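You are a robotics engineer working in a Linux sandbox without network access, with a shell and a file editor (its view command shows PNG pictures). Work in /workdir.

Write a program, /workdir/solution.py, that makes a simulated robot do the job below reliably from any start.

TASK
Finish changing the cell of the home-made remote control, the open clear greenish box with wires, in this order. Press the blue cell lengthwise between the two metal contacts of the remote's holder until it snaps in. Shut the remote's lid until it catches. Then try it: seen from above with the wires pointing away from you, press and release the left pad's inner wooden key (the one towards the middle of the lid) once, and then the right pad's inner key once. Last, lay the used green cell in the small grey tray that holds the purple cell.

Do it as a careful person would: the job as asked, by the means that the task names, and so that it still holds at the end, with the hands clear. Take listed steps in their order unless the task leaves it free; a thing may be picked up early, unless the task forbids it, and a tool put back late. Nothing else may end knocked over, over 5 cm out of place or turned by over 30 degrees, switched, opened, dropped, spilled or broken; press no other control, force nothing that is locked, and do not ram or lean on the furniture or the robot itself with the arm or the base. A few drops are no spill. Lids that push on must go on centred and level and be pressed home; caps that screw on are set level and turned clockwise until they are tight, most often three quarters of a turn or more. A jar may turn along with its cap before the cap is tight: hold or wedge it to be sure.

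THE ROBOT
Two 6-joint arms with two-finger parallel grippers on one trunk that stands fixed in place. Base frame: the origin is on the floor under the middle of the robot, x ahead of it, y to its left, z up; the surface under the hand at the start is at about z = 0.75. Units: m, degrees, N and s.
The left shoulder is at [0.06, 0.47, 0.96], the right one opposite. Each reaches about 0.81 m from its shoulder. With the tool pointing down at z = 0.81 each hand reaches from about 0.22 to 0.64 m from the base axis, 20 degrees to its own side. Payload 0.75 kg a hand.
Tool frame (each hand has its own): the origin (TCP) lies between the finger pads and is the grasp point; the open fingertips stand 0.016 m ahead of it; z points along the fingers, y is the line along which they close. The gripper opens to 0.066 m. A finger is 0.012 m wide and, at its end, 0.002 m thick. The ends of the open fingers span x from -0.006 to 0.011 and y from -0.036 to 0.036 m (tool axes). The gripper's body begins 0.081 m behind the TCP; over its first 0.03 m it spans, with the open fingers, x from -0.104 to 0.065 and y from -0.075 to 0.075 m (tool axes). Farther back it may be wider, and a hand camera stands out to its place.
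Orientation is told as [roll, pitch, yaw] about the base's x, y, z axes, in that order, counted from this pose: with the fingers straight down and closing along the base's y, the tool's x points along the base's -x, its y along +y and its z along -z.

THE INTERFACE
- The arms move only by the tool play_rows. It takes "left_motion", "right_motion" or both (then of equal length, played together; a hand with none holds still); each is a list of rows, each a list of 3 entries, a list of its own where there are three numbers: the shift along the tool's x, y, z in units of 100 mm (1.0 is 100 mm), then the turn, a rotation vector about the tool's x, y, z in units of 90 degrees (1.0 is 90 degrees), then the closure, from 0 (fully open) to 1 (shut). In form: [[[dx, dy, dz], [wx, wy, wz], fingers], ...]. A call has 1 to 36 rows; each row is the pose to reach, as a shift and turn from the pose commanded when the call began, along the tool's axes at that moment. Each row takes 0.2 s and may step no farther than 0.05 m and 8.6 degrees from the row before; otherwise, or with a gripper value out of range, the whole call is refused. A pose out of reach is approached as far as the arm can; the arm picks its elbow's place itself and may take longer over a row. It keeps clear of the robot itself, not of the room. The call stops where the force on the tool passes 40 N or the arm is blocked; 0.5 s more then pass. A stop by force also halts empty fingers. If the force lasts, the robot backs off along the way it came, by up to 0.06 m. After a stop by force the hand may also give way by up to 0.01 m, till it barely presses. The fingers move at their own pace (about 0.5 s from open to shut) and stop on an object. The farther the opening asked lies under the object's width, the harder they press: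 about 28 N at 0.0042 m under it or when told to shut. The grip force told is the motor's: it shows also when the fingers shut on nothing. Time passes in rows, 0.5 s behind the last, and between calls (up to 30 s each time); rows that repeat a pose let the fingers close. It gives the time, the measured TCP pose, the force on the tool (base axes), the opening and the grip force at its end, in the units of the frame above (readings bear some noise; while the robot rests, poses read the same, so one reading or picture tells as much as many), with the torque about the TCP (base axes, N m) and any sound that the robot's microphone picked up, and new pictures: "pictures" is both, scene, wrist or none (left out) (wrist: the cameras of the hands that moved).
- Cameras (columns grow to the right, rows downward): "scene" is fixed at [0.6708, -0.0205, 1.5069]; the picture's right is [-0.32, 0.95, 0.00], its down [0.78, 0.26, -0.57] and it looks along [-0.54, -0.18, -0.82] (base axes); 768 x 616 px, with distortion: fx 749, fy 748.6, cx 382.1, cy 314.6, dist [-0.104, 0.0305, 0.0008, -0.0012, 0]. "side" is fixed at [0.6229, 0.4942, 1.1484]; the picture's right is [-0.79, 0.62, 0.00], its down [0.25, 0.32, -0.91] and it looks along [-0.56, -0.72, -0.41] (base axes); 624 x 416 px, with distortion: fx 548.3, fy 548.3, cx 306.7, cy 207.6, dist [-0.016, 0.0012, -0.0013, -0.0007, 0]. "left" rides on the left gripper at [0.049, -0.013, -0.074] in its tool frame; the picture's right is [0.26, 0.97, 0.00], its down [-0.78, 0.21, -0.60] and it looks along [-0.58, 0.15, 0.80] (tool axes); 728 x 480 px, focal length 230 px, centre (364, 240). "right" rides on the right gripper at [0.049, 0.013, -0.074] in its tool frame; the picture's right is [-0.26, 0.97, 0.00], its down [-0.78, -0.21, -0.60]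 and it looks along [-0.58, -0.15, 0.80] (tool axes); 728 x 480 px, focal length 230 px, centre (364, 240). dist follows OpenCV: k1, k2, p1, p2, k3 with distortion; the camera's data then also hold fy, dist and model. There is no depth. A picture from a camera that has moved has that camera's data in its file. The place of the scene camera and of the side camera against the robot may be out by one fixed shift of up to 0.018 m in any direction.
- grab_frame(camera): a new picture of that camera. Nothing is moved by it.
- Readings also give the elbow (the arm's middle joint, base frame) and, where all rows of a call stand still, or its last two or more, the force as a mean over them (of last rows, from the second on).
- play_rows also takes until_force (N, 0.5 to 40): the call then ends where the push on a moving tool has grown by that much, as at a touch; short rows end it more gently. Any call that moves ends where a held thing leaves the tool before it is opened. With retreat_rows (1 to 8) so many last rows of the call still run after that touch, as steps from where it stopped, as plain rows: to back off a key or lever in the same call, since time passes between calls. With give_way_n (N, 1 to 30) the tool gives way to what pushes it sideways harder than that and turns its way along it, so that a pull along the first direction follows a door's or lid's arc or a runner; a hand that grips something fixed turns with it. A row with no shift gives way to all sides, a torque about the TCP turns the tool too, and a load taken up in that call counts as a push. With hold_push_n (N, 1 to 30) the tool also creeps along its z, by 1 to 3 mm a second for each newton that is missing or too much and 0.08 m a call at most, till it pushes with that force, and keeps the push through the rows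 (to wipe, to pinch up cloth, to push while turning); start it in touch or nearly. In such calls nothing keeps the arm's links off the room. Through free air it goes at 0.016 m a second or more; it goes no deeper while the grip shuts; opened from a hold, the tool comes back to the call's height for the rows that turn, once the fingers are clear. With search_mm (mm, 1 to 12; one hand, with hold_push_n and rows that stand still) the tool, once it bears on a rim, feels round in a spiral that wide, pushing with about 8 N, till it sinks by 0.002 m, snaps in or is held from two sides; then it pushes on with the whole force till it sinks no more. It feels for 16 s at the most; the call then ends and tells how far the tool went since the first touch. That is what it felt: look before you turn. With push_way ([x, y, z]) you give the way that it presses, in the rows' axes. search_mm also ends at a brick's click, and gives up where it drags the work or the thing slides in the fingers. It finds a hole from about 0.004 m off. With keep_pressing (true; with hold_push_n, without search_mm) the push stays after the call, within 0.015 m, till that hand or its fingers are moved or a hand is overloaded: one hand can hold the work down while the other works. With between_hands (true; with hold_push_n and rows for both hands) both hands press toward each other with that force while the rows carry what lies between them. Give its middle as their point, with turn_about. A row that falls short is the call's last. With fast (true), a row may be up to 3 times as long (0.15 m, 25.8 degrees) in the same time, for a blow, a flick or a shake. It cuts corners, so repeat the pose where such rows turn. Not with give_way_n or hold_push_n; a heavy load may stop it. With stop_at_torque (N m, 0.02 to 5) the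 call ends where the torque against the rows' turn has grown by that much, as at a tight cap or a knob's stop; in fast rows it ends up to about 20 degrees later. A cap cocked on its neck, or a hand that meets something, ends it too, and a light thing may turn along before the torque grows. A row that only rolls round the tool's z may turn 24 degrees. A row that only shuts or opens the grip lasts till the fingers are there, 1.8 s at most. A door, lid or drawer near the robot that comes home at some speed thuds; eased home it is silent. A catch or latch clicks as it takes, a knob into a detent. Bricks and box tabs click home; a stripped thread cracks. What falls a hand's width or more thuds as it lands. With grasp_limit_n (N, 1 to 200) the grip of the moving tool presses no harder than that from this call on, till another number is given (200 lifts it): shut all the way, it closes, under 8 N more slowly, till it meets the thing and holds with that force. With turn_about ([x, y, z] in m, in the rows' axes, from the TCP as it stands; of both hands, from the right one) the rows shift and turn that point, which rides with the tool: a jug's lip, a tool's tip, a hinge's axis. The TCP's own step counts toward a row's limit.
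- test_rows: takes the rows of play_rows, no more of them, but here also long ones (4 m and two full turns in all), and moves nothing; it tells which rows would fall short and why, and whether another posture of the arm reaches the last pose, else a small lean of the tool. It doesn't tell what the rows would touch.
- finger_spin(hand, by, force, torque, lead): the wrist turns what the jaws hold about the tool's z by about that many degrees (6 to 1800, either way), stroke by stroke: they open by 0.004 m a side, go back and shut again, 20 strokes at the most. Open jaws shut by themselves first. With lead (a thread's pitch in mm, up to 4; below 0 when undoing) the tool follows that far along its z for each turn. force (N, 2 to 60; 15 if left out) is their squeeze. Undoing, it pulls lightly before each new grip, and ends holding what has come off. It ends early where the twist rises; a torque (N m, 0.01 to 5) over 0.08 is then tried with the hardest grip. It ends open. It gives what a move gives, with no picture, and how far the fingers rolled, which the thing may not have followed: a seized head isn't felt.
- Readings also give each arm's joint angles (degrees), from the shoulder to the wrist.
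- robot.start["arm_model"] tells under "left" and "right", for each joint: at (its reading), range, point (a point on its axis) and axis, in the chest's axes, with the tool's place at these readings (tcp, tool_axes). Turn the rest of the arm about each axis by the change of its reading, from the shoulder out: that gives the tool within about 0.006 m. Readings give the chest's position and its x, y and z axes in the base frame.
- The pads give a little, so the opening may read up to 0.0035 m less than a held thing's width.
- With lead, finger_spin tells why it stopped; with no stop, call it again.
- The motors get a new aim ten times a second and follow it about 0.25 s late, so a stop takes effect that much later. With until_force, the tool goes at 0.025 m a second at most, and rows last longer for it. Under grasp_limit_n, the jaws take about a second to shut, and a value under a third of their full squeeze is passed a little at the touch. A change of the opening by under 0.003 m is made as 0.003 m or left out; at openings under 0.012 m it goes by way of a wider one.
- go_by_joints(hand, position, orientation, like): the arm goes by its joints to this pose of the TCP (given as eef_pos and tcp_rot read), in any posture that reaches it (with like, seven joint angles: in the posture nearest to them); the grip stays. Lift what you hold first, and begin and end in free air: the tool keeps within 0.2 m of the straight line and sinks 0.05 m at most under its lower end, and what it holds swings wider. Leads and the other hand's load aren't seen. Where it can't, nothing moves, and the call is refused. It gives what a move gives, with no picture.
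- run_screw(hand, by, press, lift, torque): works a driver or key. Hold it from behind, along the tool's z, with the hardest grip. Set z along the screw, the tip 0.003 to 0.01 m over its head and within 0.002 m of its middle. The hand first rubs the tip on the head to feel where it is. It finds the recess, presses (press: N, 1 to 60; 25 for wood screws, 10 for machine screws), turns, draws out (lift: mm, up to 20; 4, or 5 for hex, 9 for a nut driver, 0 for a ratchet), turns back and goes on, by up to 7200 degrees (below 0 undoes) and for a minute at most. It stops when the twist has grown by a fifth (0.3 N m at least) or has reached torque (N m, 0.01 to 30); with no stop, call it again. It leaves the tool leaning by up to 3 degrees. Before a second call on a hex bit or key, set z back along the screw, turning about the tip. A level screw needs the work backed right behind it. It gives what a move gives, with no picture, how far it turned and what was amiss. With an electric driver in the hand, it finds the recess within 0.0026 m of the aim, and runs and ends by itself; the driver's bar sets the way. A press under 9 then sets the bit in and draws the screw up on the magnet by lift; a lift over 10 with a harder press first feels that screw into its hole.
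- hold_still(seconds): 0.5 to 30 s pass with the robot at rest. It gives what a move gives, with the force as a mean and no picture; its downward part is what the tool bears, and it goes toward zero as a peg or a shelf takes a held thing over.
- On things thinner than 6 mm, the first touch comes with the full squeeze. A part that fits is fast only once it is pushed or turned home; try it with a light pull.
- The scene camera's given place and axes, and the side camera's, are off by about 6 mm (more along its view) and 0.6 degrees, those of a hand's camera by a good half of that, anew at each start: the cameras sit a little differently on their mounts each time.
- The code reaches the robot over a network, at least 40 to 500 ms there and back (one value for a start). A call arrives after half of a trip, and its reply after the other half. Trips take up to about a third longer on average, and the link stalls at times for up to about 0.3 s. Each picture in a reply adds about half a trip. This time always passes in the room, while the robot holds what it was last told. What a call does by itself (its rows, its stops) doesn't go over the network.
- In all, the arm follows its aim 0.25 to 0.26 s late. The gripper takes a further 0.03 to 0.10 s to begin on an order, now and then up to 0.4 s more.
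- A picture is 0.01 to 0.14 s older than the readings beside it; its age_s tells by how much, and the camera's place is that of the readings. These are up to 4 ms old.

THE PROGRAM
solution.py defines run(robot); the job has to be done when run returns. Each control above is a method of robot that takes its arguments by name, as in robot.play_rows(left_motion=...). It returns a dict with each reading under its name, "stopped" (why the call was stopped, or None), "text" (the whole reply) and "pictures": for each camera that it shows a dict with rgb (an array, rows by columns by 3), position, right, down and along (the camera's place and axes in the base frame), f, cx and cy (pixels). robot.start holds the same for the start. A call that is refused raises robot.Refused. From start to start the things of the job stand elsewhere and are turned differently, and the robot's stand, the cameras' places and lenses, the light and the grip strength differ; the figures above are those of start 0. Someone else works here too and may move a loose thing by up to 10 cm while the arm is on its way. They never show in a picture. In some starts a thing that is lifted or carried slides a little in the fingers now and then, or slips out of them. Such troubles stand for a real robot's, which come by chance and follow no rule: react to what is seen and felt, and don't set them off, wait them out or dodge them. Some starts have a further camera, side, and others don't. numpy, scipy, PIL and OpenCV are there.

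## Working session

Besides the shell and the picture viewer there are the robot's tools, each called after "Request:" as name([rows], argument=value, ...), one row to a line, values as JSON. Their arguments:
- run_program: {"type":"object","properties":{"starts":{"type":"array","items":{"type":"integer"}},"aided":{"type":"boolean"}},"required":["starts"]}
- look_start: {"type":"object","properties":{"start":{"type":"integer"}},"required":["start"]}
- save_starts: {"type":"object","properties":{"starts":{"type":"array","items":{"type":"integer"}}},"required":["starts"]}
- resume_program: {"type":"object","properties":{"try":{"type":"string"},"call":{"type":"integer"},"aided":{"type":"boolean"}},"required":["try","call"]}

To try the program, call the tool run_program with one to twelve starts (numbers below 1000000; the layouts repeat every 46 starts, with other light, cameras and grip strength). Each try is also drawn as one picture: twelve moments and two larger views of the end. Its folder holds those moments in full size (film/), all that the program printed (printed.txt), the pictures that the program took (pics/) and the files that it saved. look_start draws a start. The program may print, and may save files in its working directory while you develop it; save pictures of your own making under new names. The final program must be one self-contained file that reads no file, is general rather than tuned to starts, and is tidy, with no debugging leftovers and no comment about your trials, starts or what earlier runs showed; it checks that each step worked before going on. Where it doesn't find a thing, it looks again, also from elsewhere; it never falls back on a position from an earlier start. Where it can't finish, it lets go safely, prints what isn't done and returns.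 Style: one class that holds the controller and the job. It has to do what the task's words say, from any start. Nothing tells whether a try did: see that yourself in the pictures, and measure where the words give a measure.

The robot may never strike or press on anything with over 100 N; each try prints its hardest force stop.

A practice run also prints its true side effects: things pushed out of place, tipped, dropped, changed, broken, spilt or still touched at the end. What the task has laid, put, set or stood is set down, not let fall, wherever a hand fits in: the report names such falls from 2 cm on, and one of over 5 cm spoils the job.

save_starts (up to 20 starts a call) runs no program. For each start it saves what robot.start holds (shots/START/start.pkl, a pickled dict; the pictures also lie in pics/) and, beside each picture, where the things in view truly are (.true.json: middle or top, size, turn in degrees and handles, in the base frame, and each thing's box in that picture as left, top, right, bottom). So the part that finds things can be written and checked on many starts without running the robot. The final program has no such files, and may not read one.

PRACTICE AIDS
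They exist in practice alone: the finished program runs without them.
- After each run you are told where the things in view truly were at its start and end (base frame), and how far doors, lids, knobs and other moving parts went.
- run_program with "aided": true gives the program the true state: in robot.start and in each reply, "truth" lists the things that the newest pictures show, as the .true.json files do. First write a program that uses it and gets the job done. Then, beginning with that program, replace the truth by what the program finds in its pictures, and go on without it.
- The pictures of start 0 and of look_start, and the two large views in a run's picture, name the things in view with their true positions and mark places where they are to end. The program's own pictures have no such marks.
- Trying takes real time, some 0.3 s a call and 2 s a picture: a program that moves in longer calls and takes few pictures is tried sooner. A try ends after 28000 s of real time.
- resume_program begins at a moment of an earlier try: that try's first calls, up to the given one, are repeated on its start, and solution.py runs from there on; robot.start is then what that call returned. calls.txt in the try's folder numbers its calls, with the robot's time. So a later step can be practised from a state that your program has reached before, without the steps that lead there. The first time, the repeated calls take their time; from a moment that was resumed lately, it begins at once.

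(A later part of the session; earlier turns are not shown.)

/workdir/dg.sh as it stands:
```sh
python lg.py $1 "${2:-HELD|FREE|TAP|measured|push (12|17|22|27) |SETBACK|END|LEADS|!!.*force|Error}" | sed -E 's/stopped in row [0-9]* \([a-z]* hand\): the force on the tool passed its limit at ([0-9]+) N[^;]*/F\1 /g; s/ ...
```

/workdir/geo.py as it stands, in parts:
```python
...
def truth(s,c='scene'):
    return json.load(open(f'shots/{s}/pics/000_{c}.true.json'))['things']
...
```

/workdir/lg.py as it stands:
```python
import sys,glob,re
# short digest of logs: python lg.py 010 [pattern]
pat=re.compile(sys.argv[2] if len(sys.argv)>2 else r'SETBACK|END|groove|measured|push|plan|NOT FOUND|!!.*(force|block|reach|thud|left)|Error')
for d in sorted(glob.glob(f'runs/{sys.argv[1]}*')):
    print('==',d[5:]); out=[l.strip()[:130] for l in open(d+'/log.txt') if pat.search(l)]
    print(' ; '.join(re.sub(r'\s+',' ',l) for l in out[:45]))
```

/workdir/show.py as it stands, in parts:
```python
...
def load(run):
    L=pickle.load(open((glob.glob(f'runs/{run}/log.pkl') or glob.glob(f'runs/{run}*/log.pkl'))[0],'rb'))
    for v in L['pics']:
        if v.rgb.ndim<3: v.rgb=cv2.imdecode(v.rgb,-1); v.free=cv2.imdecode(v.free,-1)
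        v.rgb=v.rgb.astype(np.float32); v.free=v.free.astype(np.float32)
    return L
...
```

Request:
run_program(starts=[4,16,31,38,39,22], aided=true)

```text
start 4: the program ran to its end; ended at 257 s after 169 calls; force stops 0; side effects: none; picture: runs/045_start4/film.png
truly, at the start (base frame, m): remote control middle [0.34, -0.123, 0.76], turned 101.0 degrees; remote control lid middle [0.4, -0.111, 0.792], turned to 120.2 degrees (shut 0.0, open 125.0); left pad inner key middle [0.411, -0.127, 0.795], slid to -0.0 (shut 0.0, open 0.002); right pad inner key middle [0.404, -0.087, 0.797], slid to -0.0 (shut 0.0, open 0.002); lithium cell middle [0.247, 0.02, 0.757], turned -177.0 degrees; cell tray top [0.34, 0.05, 0.753], turned -90.0 degrees; left pad forward key middle [0.421, -0.139, 0.808], slid to -0.0 (shut 0.0, open 0.002); left pad outer key middle [0.417, -0.154, 0.797], slid to -0.0 (shut 0.0, open 0.002); left pad reverse key middle [0.408, -0.142, 0.785], slid to -0.0 (shut 0.0, open 0.002); lithium cell middle [0.3, -0.22, 0.757], turned -90.0 degrees; right pad forward key middle [0.408, -0.073, 0.809], slid to -0.0 (shut 0.0, open 0.002); lithium cell middle [0.364, 0.05, 0.761], turned -89.0 degrees; cell tray middle [0.34, 0.05, 0.757], turned -90.0 degrees; right pad outer key middle [0.398, -0.063, 0.796], slid to -0.0 (shut 0.0, open 0.002); right pad reverse key middle [0.395, -0.077, 0.785], slid to -0.0 (shut 0.0, open 0.002); near gear motor flag middle [0.295, -0.032, 0.755], turned to 0.0 degrees (shut 0.0, open 360.0)
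truly, at the end (base frame, m): remote control middle [0.337, -0.127, 0.76], turned 102.0 degrees; remote control lid middle [0.339, -0.128, 0.77], turned to -0.0 degrees (shut 0.0, open 125.0); left pad inner key middle [0.336, -0.146, 0.775], slid to -0.0 (shut 0.0, open 0.002); right pad inner key middle [0.326, -0.107, 0.775], slid to -0.0 (shut 0.0, open 0.002); lithium cell middle [0.339, 0.047, 0.761], turned -91.0 degrees; cell tray top [0.34, 0.05, 0.753], turned -90.0 degrees; spare motor middle [0.385, -0.46, 0.758], turned -30.0 degrees; craft stick offcut middle [0.375, 0.45, 0.751], turned -18.0 degrees; solder coil middle [0.44, -0.49, 0.754], turned -90.0 degrees; spare motor middle [0.39, -0.56, 0.758], turned -110.0 degrees; cardboard plate middle [0.45, 0.34, 0.751], turned -86.0 degrees; craft stick offcut middle [0.375, 0.252, 0.751], turned 10.0 degrees; cardboard plate middle [0.45, 0.52, 0.751], turned -97.0 degrees; brass tip cleaner middle [0.525, -0.465, 0.761], turned -90.0 degrees; craft stick offcut middle [0.525, 0.435, 0.751], turned -75.0 degrees; left pad outer key middle [0.34, -0.174, 0.775], slid to -0.0 (shut 0.0, open 0.002)
truly, parts that move: remote control lid turns from 0 (shut) to 125 (open) degrees: 120.2 at the start, -0 to 121.4 on the way, -0 at the end; left pad inner key slides from 0 (shut) to 2 (open) mm: -0 at the start, -0 to 1.5 on the way, -0 at the end; right pad inner key slides from 0 (shut) to 2 (open) mm: -0 at the start, -0 to 1.5 on the way, -0 at the end; left pad forward key slides from 0 (shut) to 2 (open) mm: -0 at the start, -0 to -0 on the way, -0 at the end; left pad outer key slides from 0 (shut) to 2 (open) mm: -0 at the start, -0 to -0 on the way, -0 at the end; left pad reverse key slides from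 0 (shut) to 2 (open) mm: -0 at the start, -0 to -0 on the way, -0 at the end; right pad forward key slides from 0 (shut) to 2 (open) mm: -0 at the start, -0 to -0 on the way, -0 at the end; right pad outer key slides from 0 (shut) to 2 (open) mm: -0 at the start, -0 to -0 on the way, -0 at the end
The job is done.

start 16: the program ran to its end; ended at 395 s after 274 calls; force stops 0; side effects: none; picture: runs/045_start16/film.png
truly, at the start (base frame, m): remote control middle [0.555, 0.03, 0.76], turned -169.0 degrees; remote control lid middle [0.544, 0.09, 0.792], turned to 120.2 degrees (shut 0.0, open 125.0); left pad inner key middle [0.559, 0.101, 0.795], slid to -0.0 (shut 0.0, open 0.002); right pad inner key middle [0.519, 0.094, 0.797], slid to -0.0 (shut 0.0, open 0.002); lithium cell middle [0.314, -0.003, 0.757], turned -3.0 degrees; cell tray top [0.39, 0.1, 0.753], turned -90.0 degrees; lithium cell middle [0.35, -0.17, 0.757], turned -90.0 degrees; near gear motor middle [0.475, -0.033, 0.755], turned 32.0 degrees; near gear motor flag middle [0.463, -0.014, 0.755], turned to 0.0 degrees (shut 0.0, open 360.0); near small motor middle [0.493, -0.025, 0.758], turned 14.0 degrees; near small motor flag middle [0.492, -0.02, 0.758], turned to -0.0 degrees (shut 0.0, open 360.0); cell tray middle [0.39, 0.1, 0.757], turned -90.0 degrees; lithium cell middle [0.414, 0.1, 0.761], turned -89.0 degrees; right pad forward key middle [0.506, 0.098, 0.809], slid to -0.0 (shut 0.0, open 0.002); right pad outer key middle [0.495, 0.089, 0.796], slid to -0.0 (shut 0.0, open 0.002); far gear motor middle [0.543, -0.075, 0.755], turned 5.0 degrees
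truly, at the end (base frame, m): remote control middle [0.549, 0.021, 0.76], turned -168.0 degrees; remote control lid middle [0.549, 0.023, 0.77], turned to -0.0 degrees (shut 0.0, open 125.0); left pad inner key middle [0.568, 0.02, 0.775], slid to -0.0 (shut 0.0, open 0.002); right pad inner key middle [0.529, 0.01, 0.775], slid to -0.0 (shut 0.0, open 0.002); lithium cell middle [0.392, 0.094, 0.761], turned -92.0 degrees; cell tray top [0.39, 0.1, 0.753], turned -90.0 degrees; spare motor middle [0.435, -0.41, 0.758], turned -30.0 degrees; craft stick offcut middle [0.425, 0.5, 0.751], turned -18.0 degrees; spare motor middle [0.44, -0.51, 0.758], turned -110.0 degrees; craft stick offcut middle [0.425, 0.302, 0.751], turned 10.0 degrees; solder coil middle [0.49, -0.44, 0.754], turned -90.0 degrees; cardboard plate middle [0.5, 0.39, 0.751], turned -86.0 degrees; craft stick middle [0.49, 0.266, 0.751], turned -82.0 degrees; cardboard plate middle [0.5, 0.57, 0.751], turned -97.0 degrees; craft stick middle [0.504, 0.239, 0.751], turned -87.0 degrees; brass tip cleaner middle [0.575, -0.415, 0.761], turned -90.0 degrees
truly, parts that move: remote control lid turns from 0 (shut) to 125 (open) degrees: 120.2 at the start, -0 to 123 on the way, -0 at the end; left pad inner key slides from 0 (shut) to 2 (open) mm: -0 at the start, -0 to 1.5 on the way, -0 at the end; right pad inner key slides from 0 (shut) to 2 (open) mm: -0 at the start, -0 to 1.5 on the way, -0 at the end; near gear motor flag turns from 0 (shut) to 360 (open) degrees: 0 at the start, 0 to 0 on the way, 0 at the end; near small motor flag turns from 0 (shut) to 360 (open) degrees: -0 at the start, -0 to 40854.4 on the way, 40854.4 at the end; right pad forward key slides from 0 (shut) to 2 (open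) mm: -0 at the start, -0 to -0 on the way, -0 at the end; right pad outer key slides from 0 (shut) to 2 (open) mm: -0 at the start, -0 to -0 on the way, -0 at the end; far gear motor flag turns from 0 (shut) to 360 (open) degrees: -0 at the start, -0 to -0 on the way, -0 at the end
Setback: the blue cell lies askew on the holder.
The job is done.

start 31: the program ran to its end; ended at 459 s after 267 calls; force stops 0; side effects: none; picture: runs/045_start31/film.png
truly, at the start (base frame, m): remote control middle [0.465, -0.027, 0.76], turned 110.0 degrees; remote control lid middle [0.523, -0.007, 0.792], turned to 121.1 degrees (shut 0.0, open 125.0); left pad inner key middle [0.537, -0.02, 0.795], slid to -0.0 (shut 0.0, open 0.002); right pad inner key middle [0.523, 0.018, 0.796], slid to -0.0 (shut 0.0, open 0.002); lithium cell middle [0.302, 0.051, 0.757], turned -80.0 degrees; cell tray top [0.39, 0.1, 0.753], turned -90.0 degrees; lithium cell middle [0.414, 0.1, 0.761], turned -89.0 degrees; cell tray middle [0.39, 0.1, 0.757], turned -90.0 degrees; right pad forward key middle [0.526, 0.032, 0.808], slid to -0.0 (shut 0.0, open 0.002); right pad outer key middle [0.514, 0.041, 0.796], slid to -0.0 (shut 0.0, open 0.002); near small motor flag middle [0.41, -0.007, 0.759], turned to 2.7 degrees (shut 0.0, open 360.0); near small motor middle [0.411, -0.011, 0.76], turned 16.0 degrees; lithium cell middle [0.35, -0.17, 0.757], turned -90.0 degrees; blue and red wire middle [0.313, -0.027, 0.753]; far gear motor middle [0.359, -0.032, 0.755], turned -81.0 degrees; green and black wire middle [0.312, -0.029, 0.753]
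truly, at the end (base frame, m): remote control middle [0.427, -0.302, 0.76], turned 130.0 degrees; remote control lid middle [0.429, -0.301, 0.772], turned to 2.5 degrees (shut 0.0, open 125.0); left pad inner key middle [0.435, -0.319, 0.777], slid to -0.0 (shut 0.0, open 0.002); right pad inner key middle [0.408, -0.289, 0.777], slid to -0.0 (shut 0.0, open 0.002); lithium cell middle [0.389, 0.101, 0.761], turned -91.0 degrees; cell tray top [0.39, 0.1, 0.753], turned -90.0 degrees; green and black wire middle [0.411, -0.356, 0.779]; blue and red wire middle [0.414, -0.36, 0.777]; left pad forward key middle [0.433, -0.338, 0.778], slid to -0.0 (shut 0.0, open 0.002); right pad forward key middle [0.389, -0.287, 0.778], slid to -0.0 (shut 0.0, open 0.002); near small motor middle [0.376, -0.307, 0.762], turned 172.0 degrees; near small motor flag middle [0.373, -0.304, 0.762], turned to 2025.5 degrees (shut 0.0, open 360.0); spare motor middle [0.435, -0.41, 0.758], turned -30.0 degrees; left pad outer key middle [0.452, -0.341, 0.777], slid to -0.0 (shut 0.0, open 0.002); near gear motor middle [0.437, -0.369, 0.761], turned -158.0 degrees; right pad outer key middle [0.393, -0.269, 0.777], slid to -0.0 (shut 0.0, open 0.002)
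truly, parts that move: remote control lid turns from 0 (shut) to 125 (open) degrees: 121.1 at the start, 0.7 to 125 on the way, 2.5 at the end; left pad inner key slides from 0 (shut) to 2 (open) mm: -0 at the start, -0 to 1.5 on the way, -0 at the end; right pad inner key slides from 0 (shut) to 2 (open) mm: -0 at the start, -0 to 1.5 on the way, -0 at the end; right pad forward key slides from 0 (shut) to 2 (open) mm: -0 at the start, -0 to -0 on the way, -0 at the end; right pad outer key slides from 0 (shut) to 2 (open) mm: -0 at the start, -0 to -0 on the way, -0 at the end; near small motor flag turns from 0 (shut) to 360 (open) degrees: 2.7 at the start, 2.7 to 2025.5 on the way, 2025.5 at the end; far gear motor flag turns from 0 (shut) to 360 (open) degrees: -0 at the start, -0 to -0 on the way, -0 at the end; far small motor flag turns from 0 (shut) to 360 (open) degrees: -0 at the start, -61.8 to 33061.3 on the way, 33061.3 at the end
The job is done.

start 38: the program ran to its end; ended at 271 s after 183 calls; force stops 0; side effects: none; picture: runs/045_start38/film.png
truly, at the start (base frame, m): remote control middle [0.477, -0.172, 0.76], turned -85.0 degrees; remote control lid middle [0.416, -0.176, 0.792], turned to 120.2 degrees (shut 0.0, open 125.0); left pad inner key middle [0.407, -0.159, 0.795], slid to -0.0 (shut 0.0, open 0.002); right pad inner key middle [0.409, -0.199, 0.797], slid to -0.0 (shut 0.0, open 0.002); lithium cell middle [0.382, 0.019, 0.757], turned 24.0 degrees; cell tray top [0.44, 0.1, 0.753], turned -90.0 degrees; right pad forward key middle [0.404, -0.213, 0.809], slid to -0.0 (shut 0.0, open 0.002); right pad outer key middle [0.412, -0.224, 0.796], slid to -0.0 (shut 0.0, open 0.002); right pad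 reverse key middle [0.417, -0.211, 0.785], slid to -0.0 (shut 0.0, open 0.002); spare motor middle [0.485, -0.41, 0.758], turned -30.0 degrees; left pad forward key middle [0.399, -0.146, 0.808], slid to -0.0 (shut 0.0, open 0.002); near gear motor flag middle [0.51, -0.267, 0.755], turned to 0.0 degrees (shut 0.0, open 360.0); near gear motor middle [0.531, -0.258, 0.755], turned 115.0 degrees; near small motor flag middle [0.52, -0.239, 0.758], turned to -0.0 degrees (shut 0.0, open 360.0); near small motor middle [0.525, -0.238, 0.758], turned 97.0 degrees; left pad outer key middle [0.404, -0.131, 0.797], slid to -0.0 (shut 0.0, open 0.002)
truly, at the end (base frame, m): remote control middle [0.509, -0.176, 0.76], turned -83.0 degrees; remote control lid middle [0.508, -0.175, 0.77], turned to -0.0 degrees (shut 0.0, open 125.0); left pad inner key middle [0.512, -0.157, 0.775], slid to -0.0 (shut 0.0, open 0.002); right pad inner key middle [0.519, -0.197, 0.775], slid to -0.0 (shut 0.0, open 0.002); lithium cell middle [0.441, 0.094, 0.761], turned -91.0 degrees; cell tray top [0.44, 0.1, 0.753], turned -90.0 degrees; spare motor middle [0.485, -0.41, 0.758], turned -30.0 degrees; craft stick offcut middle [0.475, 0.5, 0.751], turned -18.0 degrees; spare motor middle [0.49, -0.51, 0.758], turned -110.0 degrees; craft stick offcut middle [0.475, 0.302, 0.751], turned 10.0 degrees; solder coil middle [0.54, -0.44, 0.754], turned -90.0 degrees; cardboard plate middle [0.55, 0.39, 0.751], turned -86.0 degrees; near gear motor flag middle [0.51, -0.268, 0.755], turned to 0.0 degrees (shut 0.0, open 360.0); near gear motor middle [0.531, -0.258, 0.755], turned 116.0 degrees; right pad reverse key middle [0.506, -0.21, 0.775], slid to -0.0 (shut 0.0, open 0.002); right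 pad outer key middle [0.521, -0.221, 0.775], slid to -0.0 (shut 0.0, open 0.002)
truly, parts that move: remote control lid turns from 0 (shut) to 125 (open) degrees: 120.2 at the start, -0 to 122.5 on the way, -0 at the end; left pad inner key slides from 0 (shut) to 2 (open) mm: -0 at the start, -0 to 1.5 on the way, -0 at the end; right pad inner key slides from 0 (shut) to 2 (open) mm: -0 at the start, -0 to 1.5 on the way, -0 at the end; right pad forward key slides from 0 (shut) to 2 (open) mm: -0 at the start, -0 to -0 on the way, -0 at the end; right pad outer key slides from 0 (shut) to 2 (open) mm: -0 at the start, -0 to -0 on the way, -0 at the end; right pad reverse key slides from 0 (shut) to 2 (open) mm: -0 at the start, -0 to -0 on the way, -0 at the end; left pad forward key slides from 0 (shut) to 2 (open) mm: -0 at the start, -0 to -0 on the way, -0 at the end; near gear motor flag turns from 0 (shut) to 360 (open) degrees: 0 at the start, 0 to 0 on the way, 0 at the end
The job is done.

start 39: the program ran to its end; ended at 246 s after 191 calls; force stops 0; side effects: none; picture: runs/045_start39/film.png
truly, at the start (base frame, m): remote control middle [0.473, -0.072, 0.76], turned 134.0 degrees; remote control lid middle [0.518, -0.03, 0.792], turned to 120.2 degrees (shut 0.0, open 125.0); left pad inner key middle [0.535, -0.038, 0.795], slid to -0.0 (shut 0.0, open 0.002); right pad inner key middle [0.508, -0.008, 0.797], slid to -0.0 (shut 0.0, open 0.002); lithium cell middle [0.35, -0.014, 0.757], turned -96.0 degrees; cell tray top [0.44, 0.05, 0.753], turned -90.0 degrees; lithium cell middle [0.4, -0.22, 0.757], turned -90.0 degrees; right pad forward key middle [0.504, 0.006, 0.809], slid to -0.0 (shut 0.0, open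 0.002); right pad outer key middle [0.491, 0.01, 0.796], slid to -0.0 (shut 0.0, open 0.002); lithium cell middle [0.464, 0.05, 0.761], turned -89.0 degrees; cell tray middle [0.44, 0.05, 0.757], turned -90.0 degrees; green and black wire middle [0.334, -0.135, 0.753]; blue and red wire middle [0.334, -0.133, 0.753]; far small motor middle [0.398, -0.127, 0.758], turned -48.0 degrees; blue and red wire middle [0.369, -0.125, 0.753]; far small motor flag middle [0.402, -0.123, 0.758], turned to -0.0 degrees (shut 0.0, open 360.0)
truly, at the end (base frame, m): remote control middle [0.474, -0.081, 0.76], turned 133.0 degrees; remote control lid middle [0.475, -0.081, 0.77], turned to -0.0 degrees (shut 0.0, open 125.0); left pad inner key middle [0.482, -0.098, 0.775], slid to -0.0 (shut 0.0, open 0.002); right pad inner key middle [0.454, -0.069, 0.775], slid to -0.0 (shut 0.0, open 0.002); lithium cell middle [0.443, 0.038, 0.761], turned 89.0 degrees; cell tray top [0.44, 0.034, 0.753], turned -89.0 degrees; spare motor middle [0.485, -0.46, 0.758], turned -30.0 degrees; craft stick offcut middle [0.475, 0.45, 0.751], turned -18.0 degrees; wire snippet middle [0.51, -0.43, 0.751], turned -70.0 degrees; spare motor middle [0.49, -0.56, 0.758], turned -110.0 degrees; craft stick offcut middle [0.475, 0.252, 0.751], turned 10.0 degrees; solder coil middle [0.54, -0.49, 0.754], turned -90.0 degrees; cardboard plate middle [0.55, 0.34, 0.751], turned -86.0 degrees; cardboard plate middle [0.55, 0.52, 0.751], turned -97.0 degrees; green and black wire middle [0.334, -0.137, 0.753]; blue and red wire middle [0.334, -0.135, 0.753]
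truly, parts that move: remote control lid turns from 0 (shut) to 125 (open) degrees: 120.2 at the start, -0 to 121.5 on the way, -0 at the end; left pad inner key slides from 0 (shut) to 2 (open) mm: -0 at the start, -0 to 1.5 on the way, -0 at the end; right pad inner key slides from 0 (shut) to 2 (open) mm: -0 at the start, -0 to 1.5 on the way, -0 at the end; right pad forward key slides from 0 (shut) to 2 (open) mm: -0 at the start, -0 to -0 on the way, -0 at the end; right pad outer key slides from 0 (shut) to 2 (open) mm: -0 at the start, -0 to -0 on the way, -0 at the end; far small motor flag turns from 0 (shut) to 360 (open) degrees: -0 at the start, -0.1 to 34672.5 on the way, 34672.5 at the end; far gear motor flag turns from 0 (shut) to 360 (open) degrees: -0 at the start, -0 to -0 on the way, -0 at the end; left pad forward key slides from 0 (shut) to 2 (open) mm: -0 at the start, -0 to -0 on the way, -0 at the end
The job is done.

start 22: the program ran to its end; ended at 438 s after 293 calls; force stops 0; side effects: none; picture: runs/045_start22/film.png
truly, at the start (base frame, m): remote control middle [0.399, 0.014, 0.779], turned 56.0 degrees; remote control lid middle [0.456, -0.025, 0.773], turned to 122.2 degrees (shut 0.0, open 125.0); left pad inner key middle [0.453, -0.044, 0.771], slid to -0.0 (shut 0.0, open 0.002); right pad inner key middle [0.477, -0.011, 0.773], slid to -0.0 (shut 0.0, open 0.002); lithium cell middle [0.303, 0.083, 0.757], turned -96.0 degrees; cell tray top [0.39, 0.15, 0.753], turned -90.0 degrees; lithium cell middle [0.414, 0.15, 0.761], turned -89.0 degrees; cell tray middle [0.39, 0.15, 0.757], turned -90.0 degrees; craft stick middle [0.49, 0.235, 0.751], turned -87.0 degrees; blue and red wire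 middle [0.425, 0.036, 0.765]; green and black wire middle [0.421, 0.036, 0.764]; craft stick middle [0.497, 0.262, 0.751], turned -80.0 degrees; near small motor flag middle [0.402, 0.03, 0.758], turned to -5.7 degrees (shut 0.0, open 360.0); near small motor middle [0.401, 0.025, 0.758], turned -9.0 degrees; craft stick middle [0.504, 0.289, 0.751], turned -87.0 degrees; craft stick offcut middle [0.425, 0.352, 0.751], turned 10.0 degrees
truly, at the end (base frame, m): remote control middle [0.397, 0.009, 0.772], turned 55.0 degrees; remote control lid middle [0.4, 0.005, 0.783], turned to 2.4 degrees (shut 0.0, open 125.0); left pad inner key middle [0.386, -0.007, 0.789], slid to -0.0 (shut 0.0, open 0.002); right pad inner key middle [0.408, 0.027, 0.792], slid to -0.0 (shut 0.0, open 0.002); lithium cell middle [0.388, 0.148, 0.761], turned -91.0 degrees; cell tray top [0.39, 0.15, 0.753], turned -90.0 degrees; spare motor middle [0.44, -0.46, 0.758], turned -110.0 degrees; craft stick offcut middle [0.425, 0.352, 0.751], turned 10.0 degrees; spare motor middle [0.435, -0.36, 0.758], turned -30.0 degrees; spare motor shaft middle [0.444, -0.344, 0.758], turned to -0.0 degrees (shut 0.0, open 360.0); craft stick offcut middle [0.425, 0.55, 0.751], turned -18.0 degrees; wire snippet middle [0.46, -0.329, 0.751], turned -70.0 degrees; solder coil middle [0.49, -0.39, 0.754], turned -90.0 degrees; cardboard plate middle [0.5, 0.44, 0.751], turned -86.0 degrees; craft stick middle [0.49, 0.316, 0.751], turned -82.0 degrees; craft stick middle [0.504, 0.289, 0.751], turned -87.0 degrees
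truly, parts that move: remote control lid turns from 0 (shut) to 125 (open) degrees: 122.2 at the start, 0.7 to 125 on the way, 2.4 at the end; left pad inner key slides from 0 (shut) to 2 (open) mm: -0 at the start, -0 to 1.5 on the way, -0 at the end; right pad inner key slides from 0 (shut) to 2 (open) mm: -0 at the start, -0 to 1.5 on the way, -0 at the end; near small motor flag turns from 0 (shut) to 360 (open) degrees: -5.7 at the start, -5.7 to -5.7 on the way, -5.7 at the end; left pad outer key slides from 0 (shut) to 2 (open) mm: -0 at the start, -0 to -0 on the way, -0 at the end; left pad forward key slides from 0 (shut) to 2 (open) mm: -0 at the start, -0 to -0 on the way, -0 at the end; left pad reverse key slides from 0 (shut) to 2 (open) mm: -0 at the start, -0 to -0 on the way, -0 at the end; right pad forward key slides from 0 (shut) to 2 (open) mm: -0 at the start, -0 to -0 on the way, -0 at the end
Setback: the green cell is not where it was.
The job is done.
```

```bash
cd /workdir; ./dg.sh 045 'TAP|push|SETBACK|END|LEADS|!!.*force|Error'
```

```text
== 045_start16
SETBACK 156.2 ('the blue cell lies askew on the holder') ; push 12 'snap' L23 ; push 10 'click' L29 ; TAP 7 2 L28 ; TAP 7 4 L22 ; END 394.6 279 109
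== 045_start22
LEADS 36 [36.2 2.8] [47.3 32. ] ; LEADS 17 [ 32.6 -12.8] [47.3 32. ] ; LEADS 19 [ 32.1 -13.8] [47.3 32. ] ; LEADS 20 [ 32.6 -15.4] [47.3 32. ] ; push 12 'snap' L31 ; LEADS 22 [ 32.6 -12.8] [47.3 32. ] ; LEADS 13 [ 27.5 -34. ] [47.3 32. ] ; LEADS 6 [26.5 32. ] [29. 32.] ; LEADS 7 [ 27. -29.5] [47.3 32. ] ; push 10 '' L31 ; push 16 '' L27 ; push 22 'click' L25 ; TAP 7 4 L29 ; TAP 7 4 L28 ; SETBACK 364.4 ('the green cell is not where it was') ; END 437.5 325 108
== 045_start31
LEADS 2 [-48.7 20.9] [-48.7 21.4] ; LEADS 26 [-48.7 -22.4] [-44. 32.] ; LEADS 19 [-48.7 -25.4] [-40.9 32. ] ; LEADS 20 [-48.7 14.9] [-38.4 32. ] ; push 12 'snap' L6 ; LEADS 19 [-48.7 17.4] [-39.9 32. ] ; LEADS 21 [-48.7 -22.9] [-35.4 32. ] ; LEADS 34 [-48.7 21.9] [-35.4 32. ] ; push 10 '' L16 ; push 16 'click' L7 ; TAP 7 2 L17 ; TAP 7 2 L16 ; END 459.3 413 102
== 045_start38
push 12 'snap' L3 ; push 10 'click' L6 ; TAP 7 2 L19 ; TAP 7 2 L19 ; END 271.4 203 72
== 045_start39
push 12 'snap' L7 ; push 10 'click' L11 ; TAP 7 4 L19 ; TAP 7 2 L20 ; LEADS 10 [-27. -11.3] [-25. 11.3] ; END 246.1 195 75
== 045_start4
push 12 'snap' L2 ; push 10 '' L15 ; push 16 'click' L5 ; TAP 7 2 L17 ; TAP 7 2 L18 ; END 256.4 179 65
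```

View /workdir/runs/045_start31/film.png

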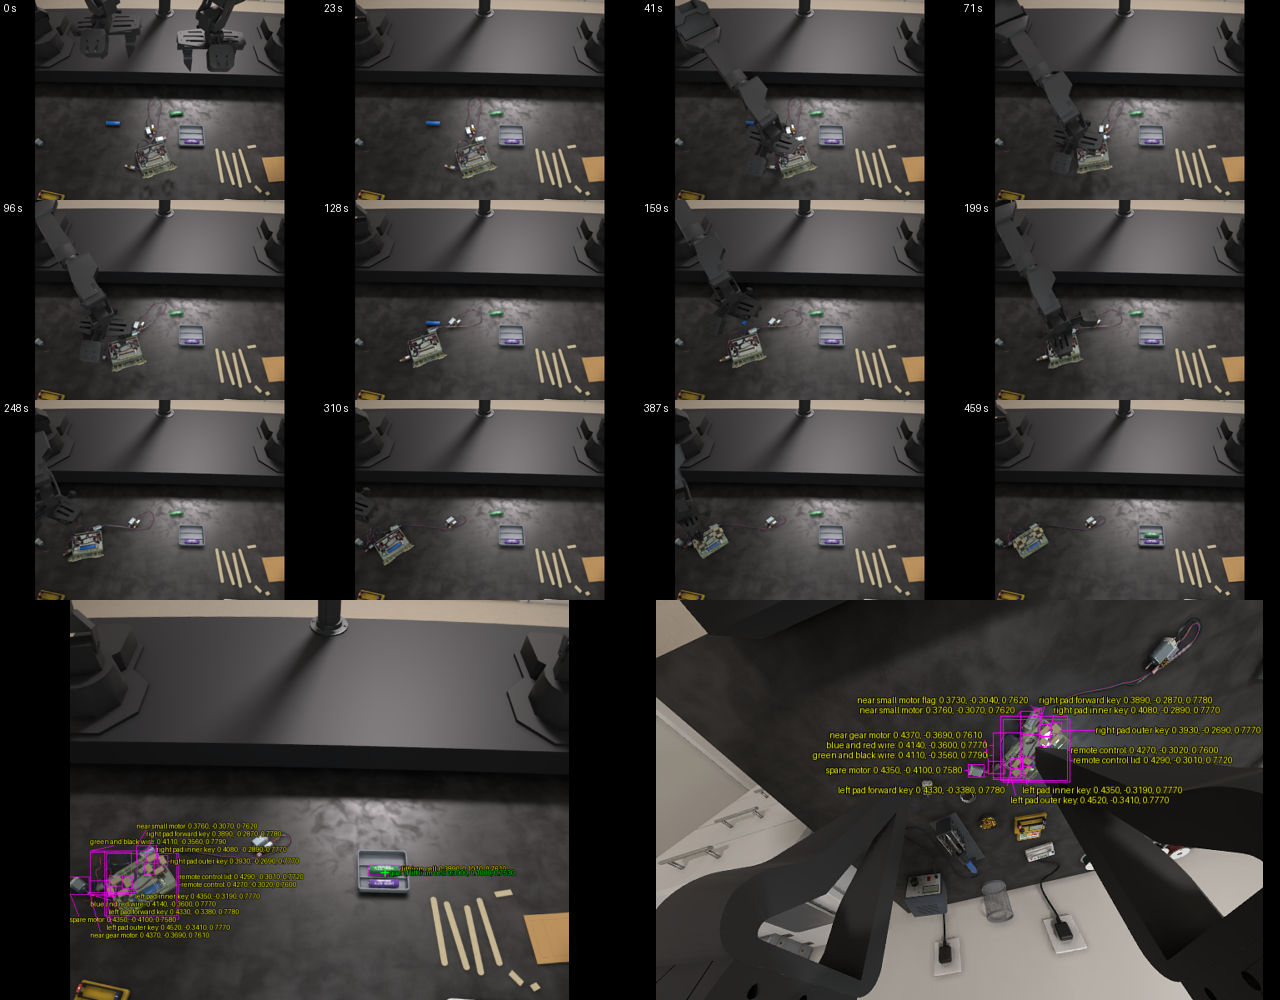

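```bash
cd /workdir; cat src/25_fingers.py | sed -n 1,30p; sed -n 1,95p src/50_plan.py; for s in 39 16 4 38; do grep -n "try_key left" runs/045_start$s/log.txt; done; head -3 runs/045_start39/calls.txt; python3 - <<'EOF'
import pickle,glob,collections
for r in ('037','038','039','040','041','042','043'):
    D=[d for f in glob.glob(f'runs/{r}*/presses.pkl') for d in pickle.load(open(f,'rb'))]
    print(r,collections.Counter(d['c'] for d in D))
EOF
```

```text
# ---------------------------------------------------------------- fingers (tool frame in mm, y counted from the opening)

TIP = mm(5, 0, 15.3)
FINGER_HULLS = (
    [(0, 0, 15.3), (10, 0, 15.3), (10, 2, 15.3), (0, 2, 15.3), (-25, 6, -53), (22, 5, -30), (19, 20, -26), (-14, 20, -26)],
    [(x, y, z) for y in (5, 25.5) for x, z in ((22, -33), (28, -42), (31, -50), (30, -58), (26, -72), (-25, -55), (-25, -72))])
FINGER_EDGES = (((0, 0, 15.3), (-24.7, 6.8, -52.5), 1, np.linspace(0.04, 0.85, 16)),
                ((10, 0.85, 15.3), (17.5, 17.7, -22.5), -1, np.linspace(0.03, 0.42, 10)),
                ((10, 0.2, 15.3), (0, 0, 15.3), 1, np.linspace(0.25, 0.75, 4)))


def finger_points(points, opening, side):
    return (np.array(points) / 1000 + [0, opening / 2, 0]) * [1, side, 1]


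def mask_out(view, pixels):
    outline = cv2.convexHull(np.rint(pixels).astype(np.int32))
    cv2.fillConvexPoly(view.free, outline, 0)
    cv2.polylines(view.free, [outline], True, 0, 5)


def mask_fingers(view, mount, opening):
    for side in (1, -1):
        for hull in FINGER_HULLS:
            mask_out(view, project(view, carry(mount, finger_points(hull, opening, side))))


def fit_mount(views, openings, mount):
    """The tool's pose in its camera's frame, from the outlines of the dark fingers on a bright ground."""
    near = np.sign(inv(mount)[1, 3])
# ---------------------------------------------------------------- room for the hand, and ways to hold a cell

def lattice(xs, ys, zs):
    return np.stack(np.meshgrid(xs, ys, zs), -1).reshape(-1, 3) / 1000


OPEN_GAP, PICK_GAP, LOOSE_GAP, PRESS_GAP, LEAST_CHANGE = 0.066, 0.023, 0.0159, 0.006, 0.0033
HOVER, CARRY_HEIGHT, GRIP_DEPTH = 0.105, 0.038, 0.0048
IN_SIGHT = mm(30, 0, 58)  # a point of the tool's frame that its camera sees well
GRIPPER = [ConvexHull(corners).equations for corners in (
    *(mm(*hull) for hull in FINGER_HULLS), box_corners(-104, 65, -15, 64, -140, -81), box_corners(25, 75, -15, 27, -95, -55))]
CARRIED = ConvexHull(box_corners(-30, 40, -15, 1, 4, 20)).equations
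PLATFORM = lattice([200], np.arange(-400, 401, 12), [800, 830])
BOX_POINTS = np.vstack([lattice(np.linspace(-49, 48, 14), [-3, 9, 21, 33], [15]), lattice([-49, 48], [-37, -29, -21, -12], [14])])
LID_POINTS = np.vstack([lattice(np.linspace(-49, 48, 14), np.linspace(-30, 33, 9), [14, 20]),
                        *(lattice(key[:2], key[2:], [26]) for key in KEYS)])
GRIPS = [rigid((offset, 0, 0), (0, pitch, 0)) @ tip_at((0, 0, -GRIP_DEPTH), (side, 0, 0))
         for side in (1, -1) for offset in mm(0, -10, 10) for pitch in np.radians(range(-28, 29, 4))]
ROLLS = np.radians(range(-30, 31, 5))


def clearance(pose, gap, obstacles, hulls=GRIPPER):
    """About the least distance between the hand and the points."""
    points = (obstacles - pose[:3, 3]) @ pose[:3, :3]
    points[:, 1] = np.abs(points[:, 1]) - gap / 2
    return min((points @ hull[:, :3].T + hull[:, 3]).max(1).min() for hull in hulls)


def overreach(arm, pose):
    return (max(0, stretch(arm, pose) - 0.95) / 0.014) ** 2


def strain(arm, pose):
    """Nothing for a pose well within the arm's range, and about one where it nears the end of its length or roll."""
    return overreach(arm, pose) + (max(0, abs(joints_of(arm, pose)[5]) - 2.5) / 0.15) ** 2


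def holding(place, grip, roll):
    """The tool's pose for a grip on a cell at place, with the hand rolled about the cell."""
    return place @ rigid(turn=(roll, 0, 0)) @ grip


def easiest_roll(arm, place, grip, gap, obstacles):
    """How awkward a grip on a cell at place is at its best, and the roll for that."""
    best = (np.inf, 0.0)
    for roll in sorted(ROLLS, key=abs):
        pose = holding(place, grip, roll)
        cost = (roll / 0.3) ** 2 + (grip[0, 2] / 0.4) ** 2 + (carry(grip, TIP)[0] / 0.012) ** 2
        cost += strain(arm, pose) if cost < best[0] else 0
        cost += (max(0, 0.009 - clearance(pose, gap, obstacles)) / 0.005) ** 2 if cost < best[0] else 0
        best = min(best, (cost, roll))
    return best


def fingertips(pose, gap):
    return carry(pose, np.vstack([finger_points(FINGER_HULLS[0][:4], gap, side) for side in (1, -1)]))


def over_rails(hand, gap):
    """How far a hand (remote's frame) may still sink before its fingers meet the holder's rails."""
    return fingertips(hand, gap)[:, 2].min() - TIP_FLOOR


def detours(start, end, centre):
    """Ways from start to end, all as complex numbers, that keep at a distance from centre."""
    start, end = start - centre, end - centre
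    turn = np.angle(end / start)
    for sweep in (turn, turn - np.sign(turn) * 2 * np.pi):
        for radius in (0.1, 0.13):
            first, last = (np.arccos(min(1, radius / abs(point))) for point in (start, end))
            angles = np.arange(max(first, 0.45), abs(sweep) - last, 0.45)
            arc = np.minimum(radius, abs(start) * (1 + 0.6 * angles)) * np.exp(1j * (np.angle(start) + np.sign(sweep) * angles))
            yield centre + np.r_[start, arc, end]


def route(arm, goal, gap, obstacles, lid):
    """Goals that lead to goal clear of the obstacles: straight, round the point lid or, last of all, over it."""
    straight = way_between(arm, arm.at, goal, 0.003)
    ways = [[]] + [[rigid((0, 0, lift)) @ straight[int(share * len(straight))] for share in (0.1, 0.9)] for lift in (0.04, 0.09)]
    for spots in detours(*(complex(*point[:2]) for point in (arm.at[:3, 3], goal[:3, 3], lid))):
        lengths = np.cumsum(np.abs(np.diff(spots)))
        poses = [straight[int(length / (lengths[-1] + 1e-6) * len(straight))] for length in lengths[:-1]]
        ways.append([rigid((spot.real - pose[0, 3], spot.imag - pose[1, 3], 0)) @ pose for spot, pose in zip(spots[1:], poses)])

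    def cost(goals):
        poses = np.array(way_through(arm, arm.at, goals, 0.012))
        room = np.array([clearance(pose, gap, obstacles, GRIPPER + [CARRIED] * bool(arm.held)) for pose in poses])
        climb = poses[:, 2, 3].max() - max(arm.at[2, 3], goal[2, 3])
        tight = (np.maximum(0, 0.022 - room) / 0.01) ** 2 + (np.maximum(0, 0.004 - room) / 0.002) ** 2
        lean = norm(poses[:, :2, 2], axis=1).max()
        return tight.sum() + 0.06 * len(poses) + (lean / 0.35) ** 4 + climb * (400 if arm.held else 40)

    return min(([leaned(arm, pose) for pose in way] + [goal] for way in ways), key=cost)


90:try_key left t=129/108
173:try_key left t=295/210
86:try_key left t=168/122
92:try_key left t=168/127
1 0.8 s go_by_joints
2 3.6 s play_rows
3 4.9 s play_rows
037 Counter({2: 97, 4: 62, 3: 1})
038 Counter({2: 99, 4: 59, 3: 2})
039 Counter({2: 138, 4: 22})
040 Counter({2: 144, 4: 16})
041 Counter({2: 143, 4: 17})
042 Counter({2: 132, 4: 28})
043 Counter({2: 121, 4: 39})
```

```bash
cd /workdir; for s in 39:129 16:295 4:168; do awk -v t=${s#*:} '$2<=t+0.5{l=$0} END{print l}' runs/045_start${s%:*}/calls.txt; done; grep -n -B2 -A6 "try_key left" runs/045_start39/log.txt | cut -c1-200; python3 - <<'EOF'
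import pickle
L=pickle.load(open('/workdir/runs/045_start39/log.pkl','rb'))
v=[v for v in L['pics'] if v.t<=140][-1]
for k in v.truth:
    if 'inner' in k or 'plunger' in k or 'flag' in k: print(v.truth[k])
print(list(v.truth))
EOF
```

```text
110 128.9 s grab_frame
210 294.8 s grab_frame
116 168.3 s grab_frame
88-   push 10 'click' lean 11
89-   43 right remote [0.81] 0.1s d[ 0.4  1.  -5.6] tip[ 3.2 14.1 54.4] lid -0 rc [473 -81] 133
90:try_key left t=129/108
91- point_at right 0.3490658503988659 t=129/108
92-     move right 130.9 5 err [0.6 0.9 3.2] str 0.799 lean 22
93-   44 right remote [0.81] 0.1s d[ 3.3 -1.  -0.1] tip[-13.3   5.7  58. ] lid -0 rc [473 -81] 133
94-   45 right remote [0.79] 0.1s d[ 1.3 -0.9  0.1] tip[-16.4   4.4  34.6] lid -0 rc [473 -81] 133
95-  !! 135.3 None {'heard': 'click, click, click, click'}
96-   TAP 7 4 lean 19
{'name': 'left pad inner key', 'centre': [0.483, -0.098, 0.775], 'moves': 'slides', 'axis': [0.0, 0.0, -1.0], 'now': -0.0, 'shut_open': [0.0, 0.002]}
{'name': 'right pad inner key', 'centre': [0.454, -0.069, 0.775], 'moves': 'slides', 'axis': [0.0, 0.0, -1.0], 'now': -0.0, 'shut_open': [0.0, 0.002]}
{'name': 'far small motor flag', 'centre': [0.402, -0.123, 0.758], 'moves': 'turns', 'axis': [0.74, 0.67, 0.0], 'pivot': [0.402, -0.123, 0.758], 'now': -0.1, 'shut_open': [0.0, 360.0]}
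{'name': 'far gear motor flag', 'centre': [0.397, -0.107, 0.755], 'moves': 'turns', 'axis': [0.84, 0.54, 0.0], 'pivot': [0.383, -0.117, 0.755], 'now': -0.0, 'shut_open': [0.0, 360.0]}
{'name': 'near small motor flag', 'centre': [0.397, -0.047, 0.758], 'moves': 'turns', 'axis': [0.69, 0.72, 0.0], 'pivot': [0.397, -0.047, 0.758], 'now': 32527.4, 'shut_open': [0.0, 360.0]}
{'name': 'right pad forward switch plunger', 'centre': [0.44, -0.065, 0.764], 'moves': 'slides', 'axis': [0.0, 0.0, -1.0], 'now': -0.0, 'shut_open': [0.0, 0.001]}
{'name': 'right pad outer switch plunger', 'centre': [0.445, -0.049, 0.764], 'moves': 'slides', 'axis': [0.0, 0.0, -1.0], 'now': -0.0, 'shut_open': [0.0, 0.001]}
{'name': 'right pad inner switch plunger', 'centre': [0.459, -0.064, 0.764], 'moves': 'slides', 'axis': [0.0, 0.0, -1.0], 'now': -0.0, 'shut_open': [0.0, 0.001]}
{'name': 'right pad reverse switch plunger', 'centre': [0.461, -0.046, 0.764], 'moves': 'slides', 'axis': [0.0, 0.0, -1.0], 'now': -0.0, 'shut_open': [0.0, 0.001]}
['remote control', 'remote control lid', 'left pad inner key', 'right pad inner key', 'green', 'blue', 'right pad forward key', 'right pad outer key', 'purple', 'cell tray', 'green and black wire', 'blue and red wire', 'far small motor', 'far small motor flag', 'far gear motor', 'far gear motor flag', 'near small motor', 'craft stick offcut', 'wire snippet', 'spare motor', 'solder coil', 'cardboard plate', 'left pad forward key', 'right pad reverse key', 'left pad reverse key', 'left pad outer key', 'near small motor flag', 'right pad forward switch plunger', 'right pad outer switch plunger', 'right pad inner switch plunger', 'right pad reverse switch plunger']
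```

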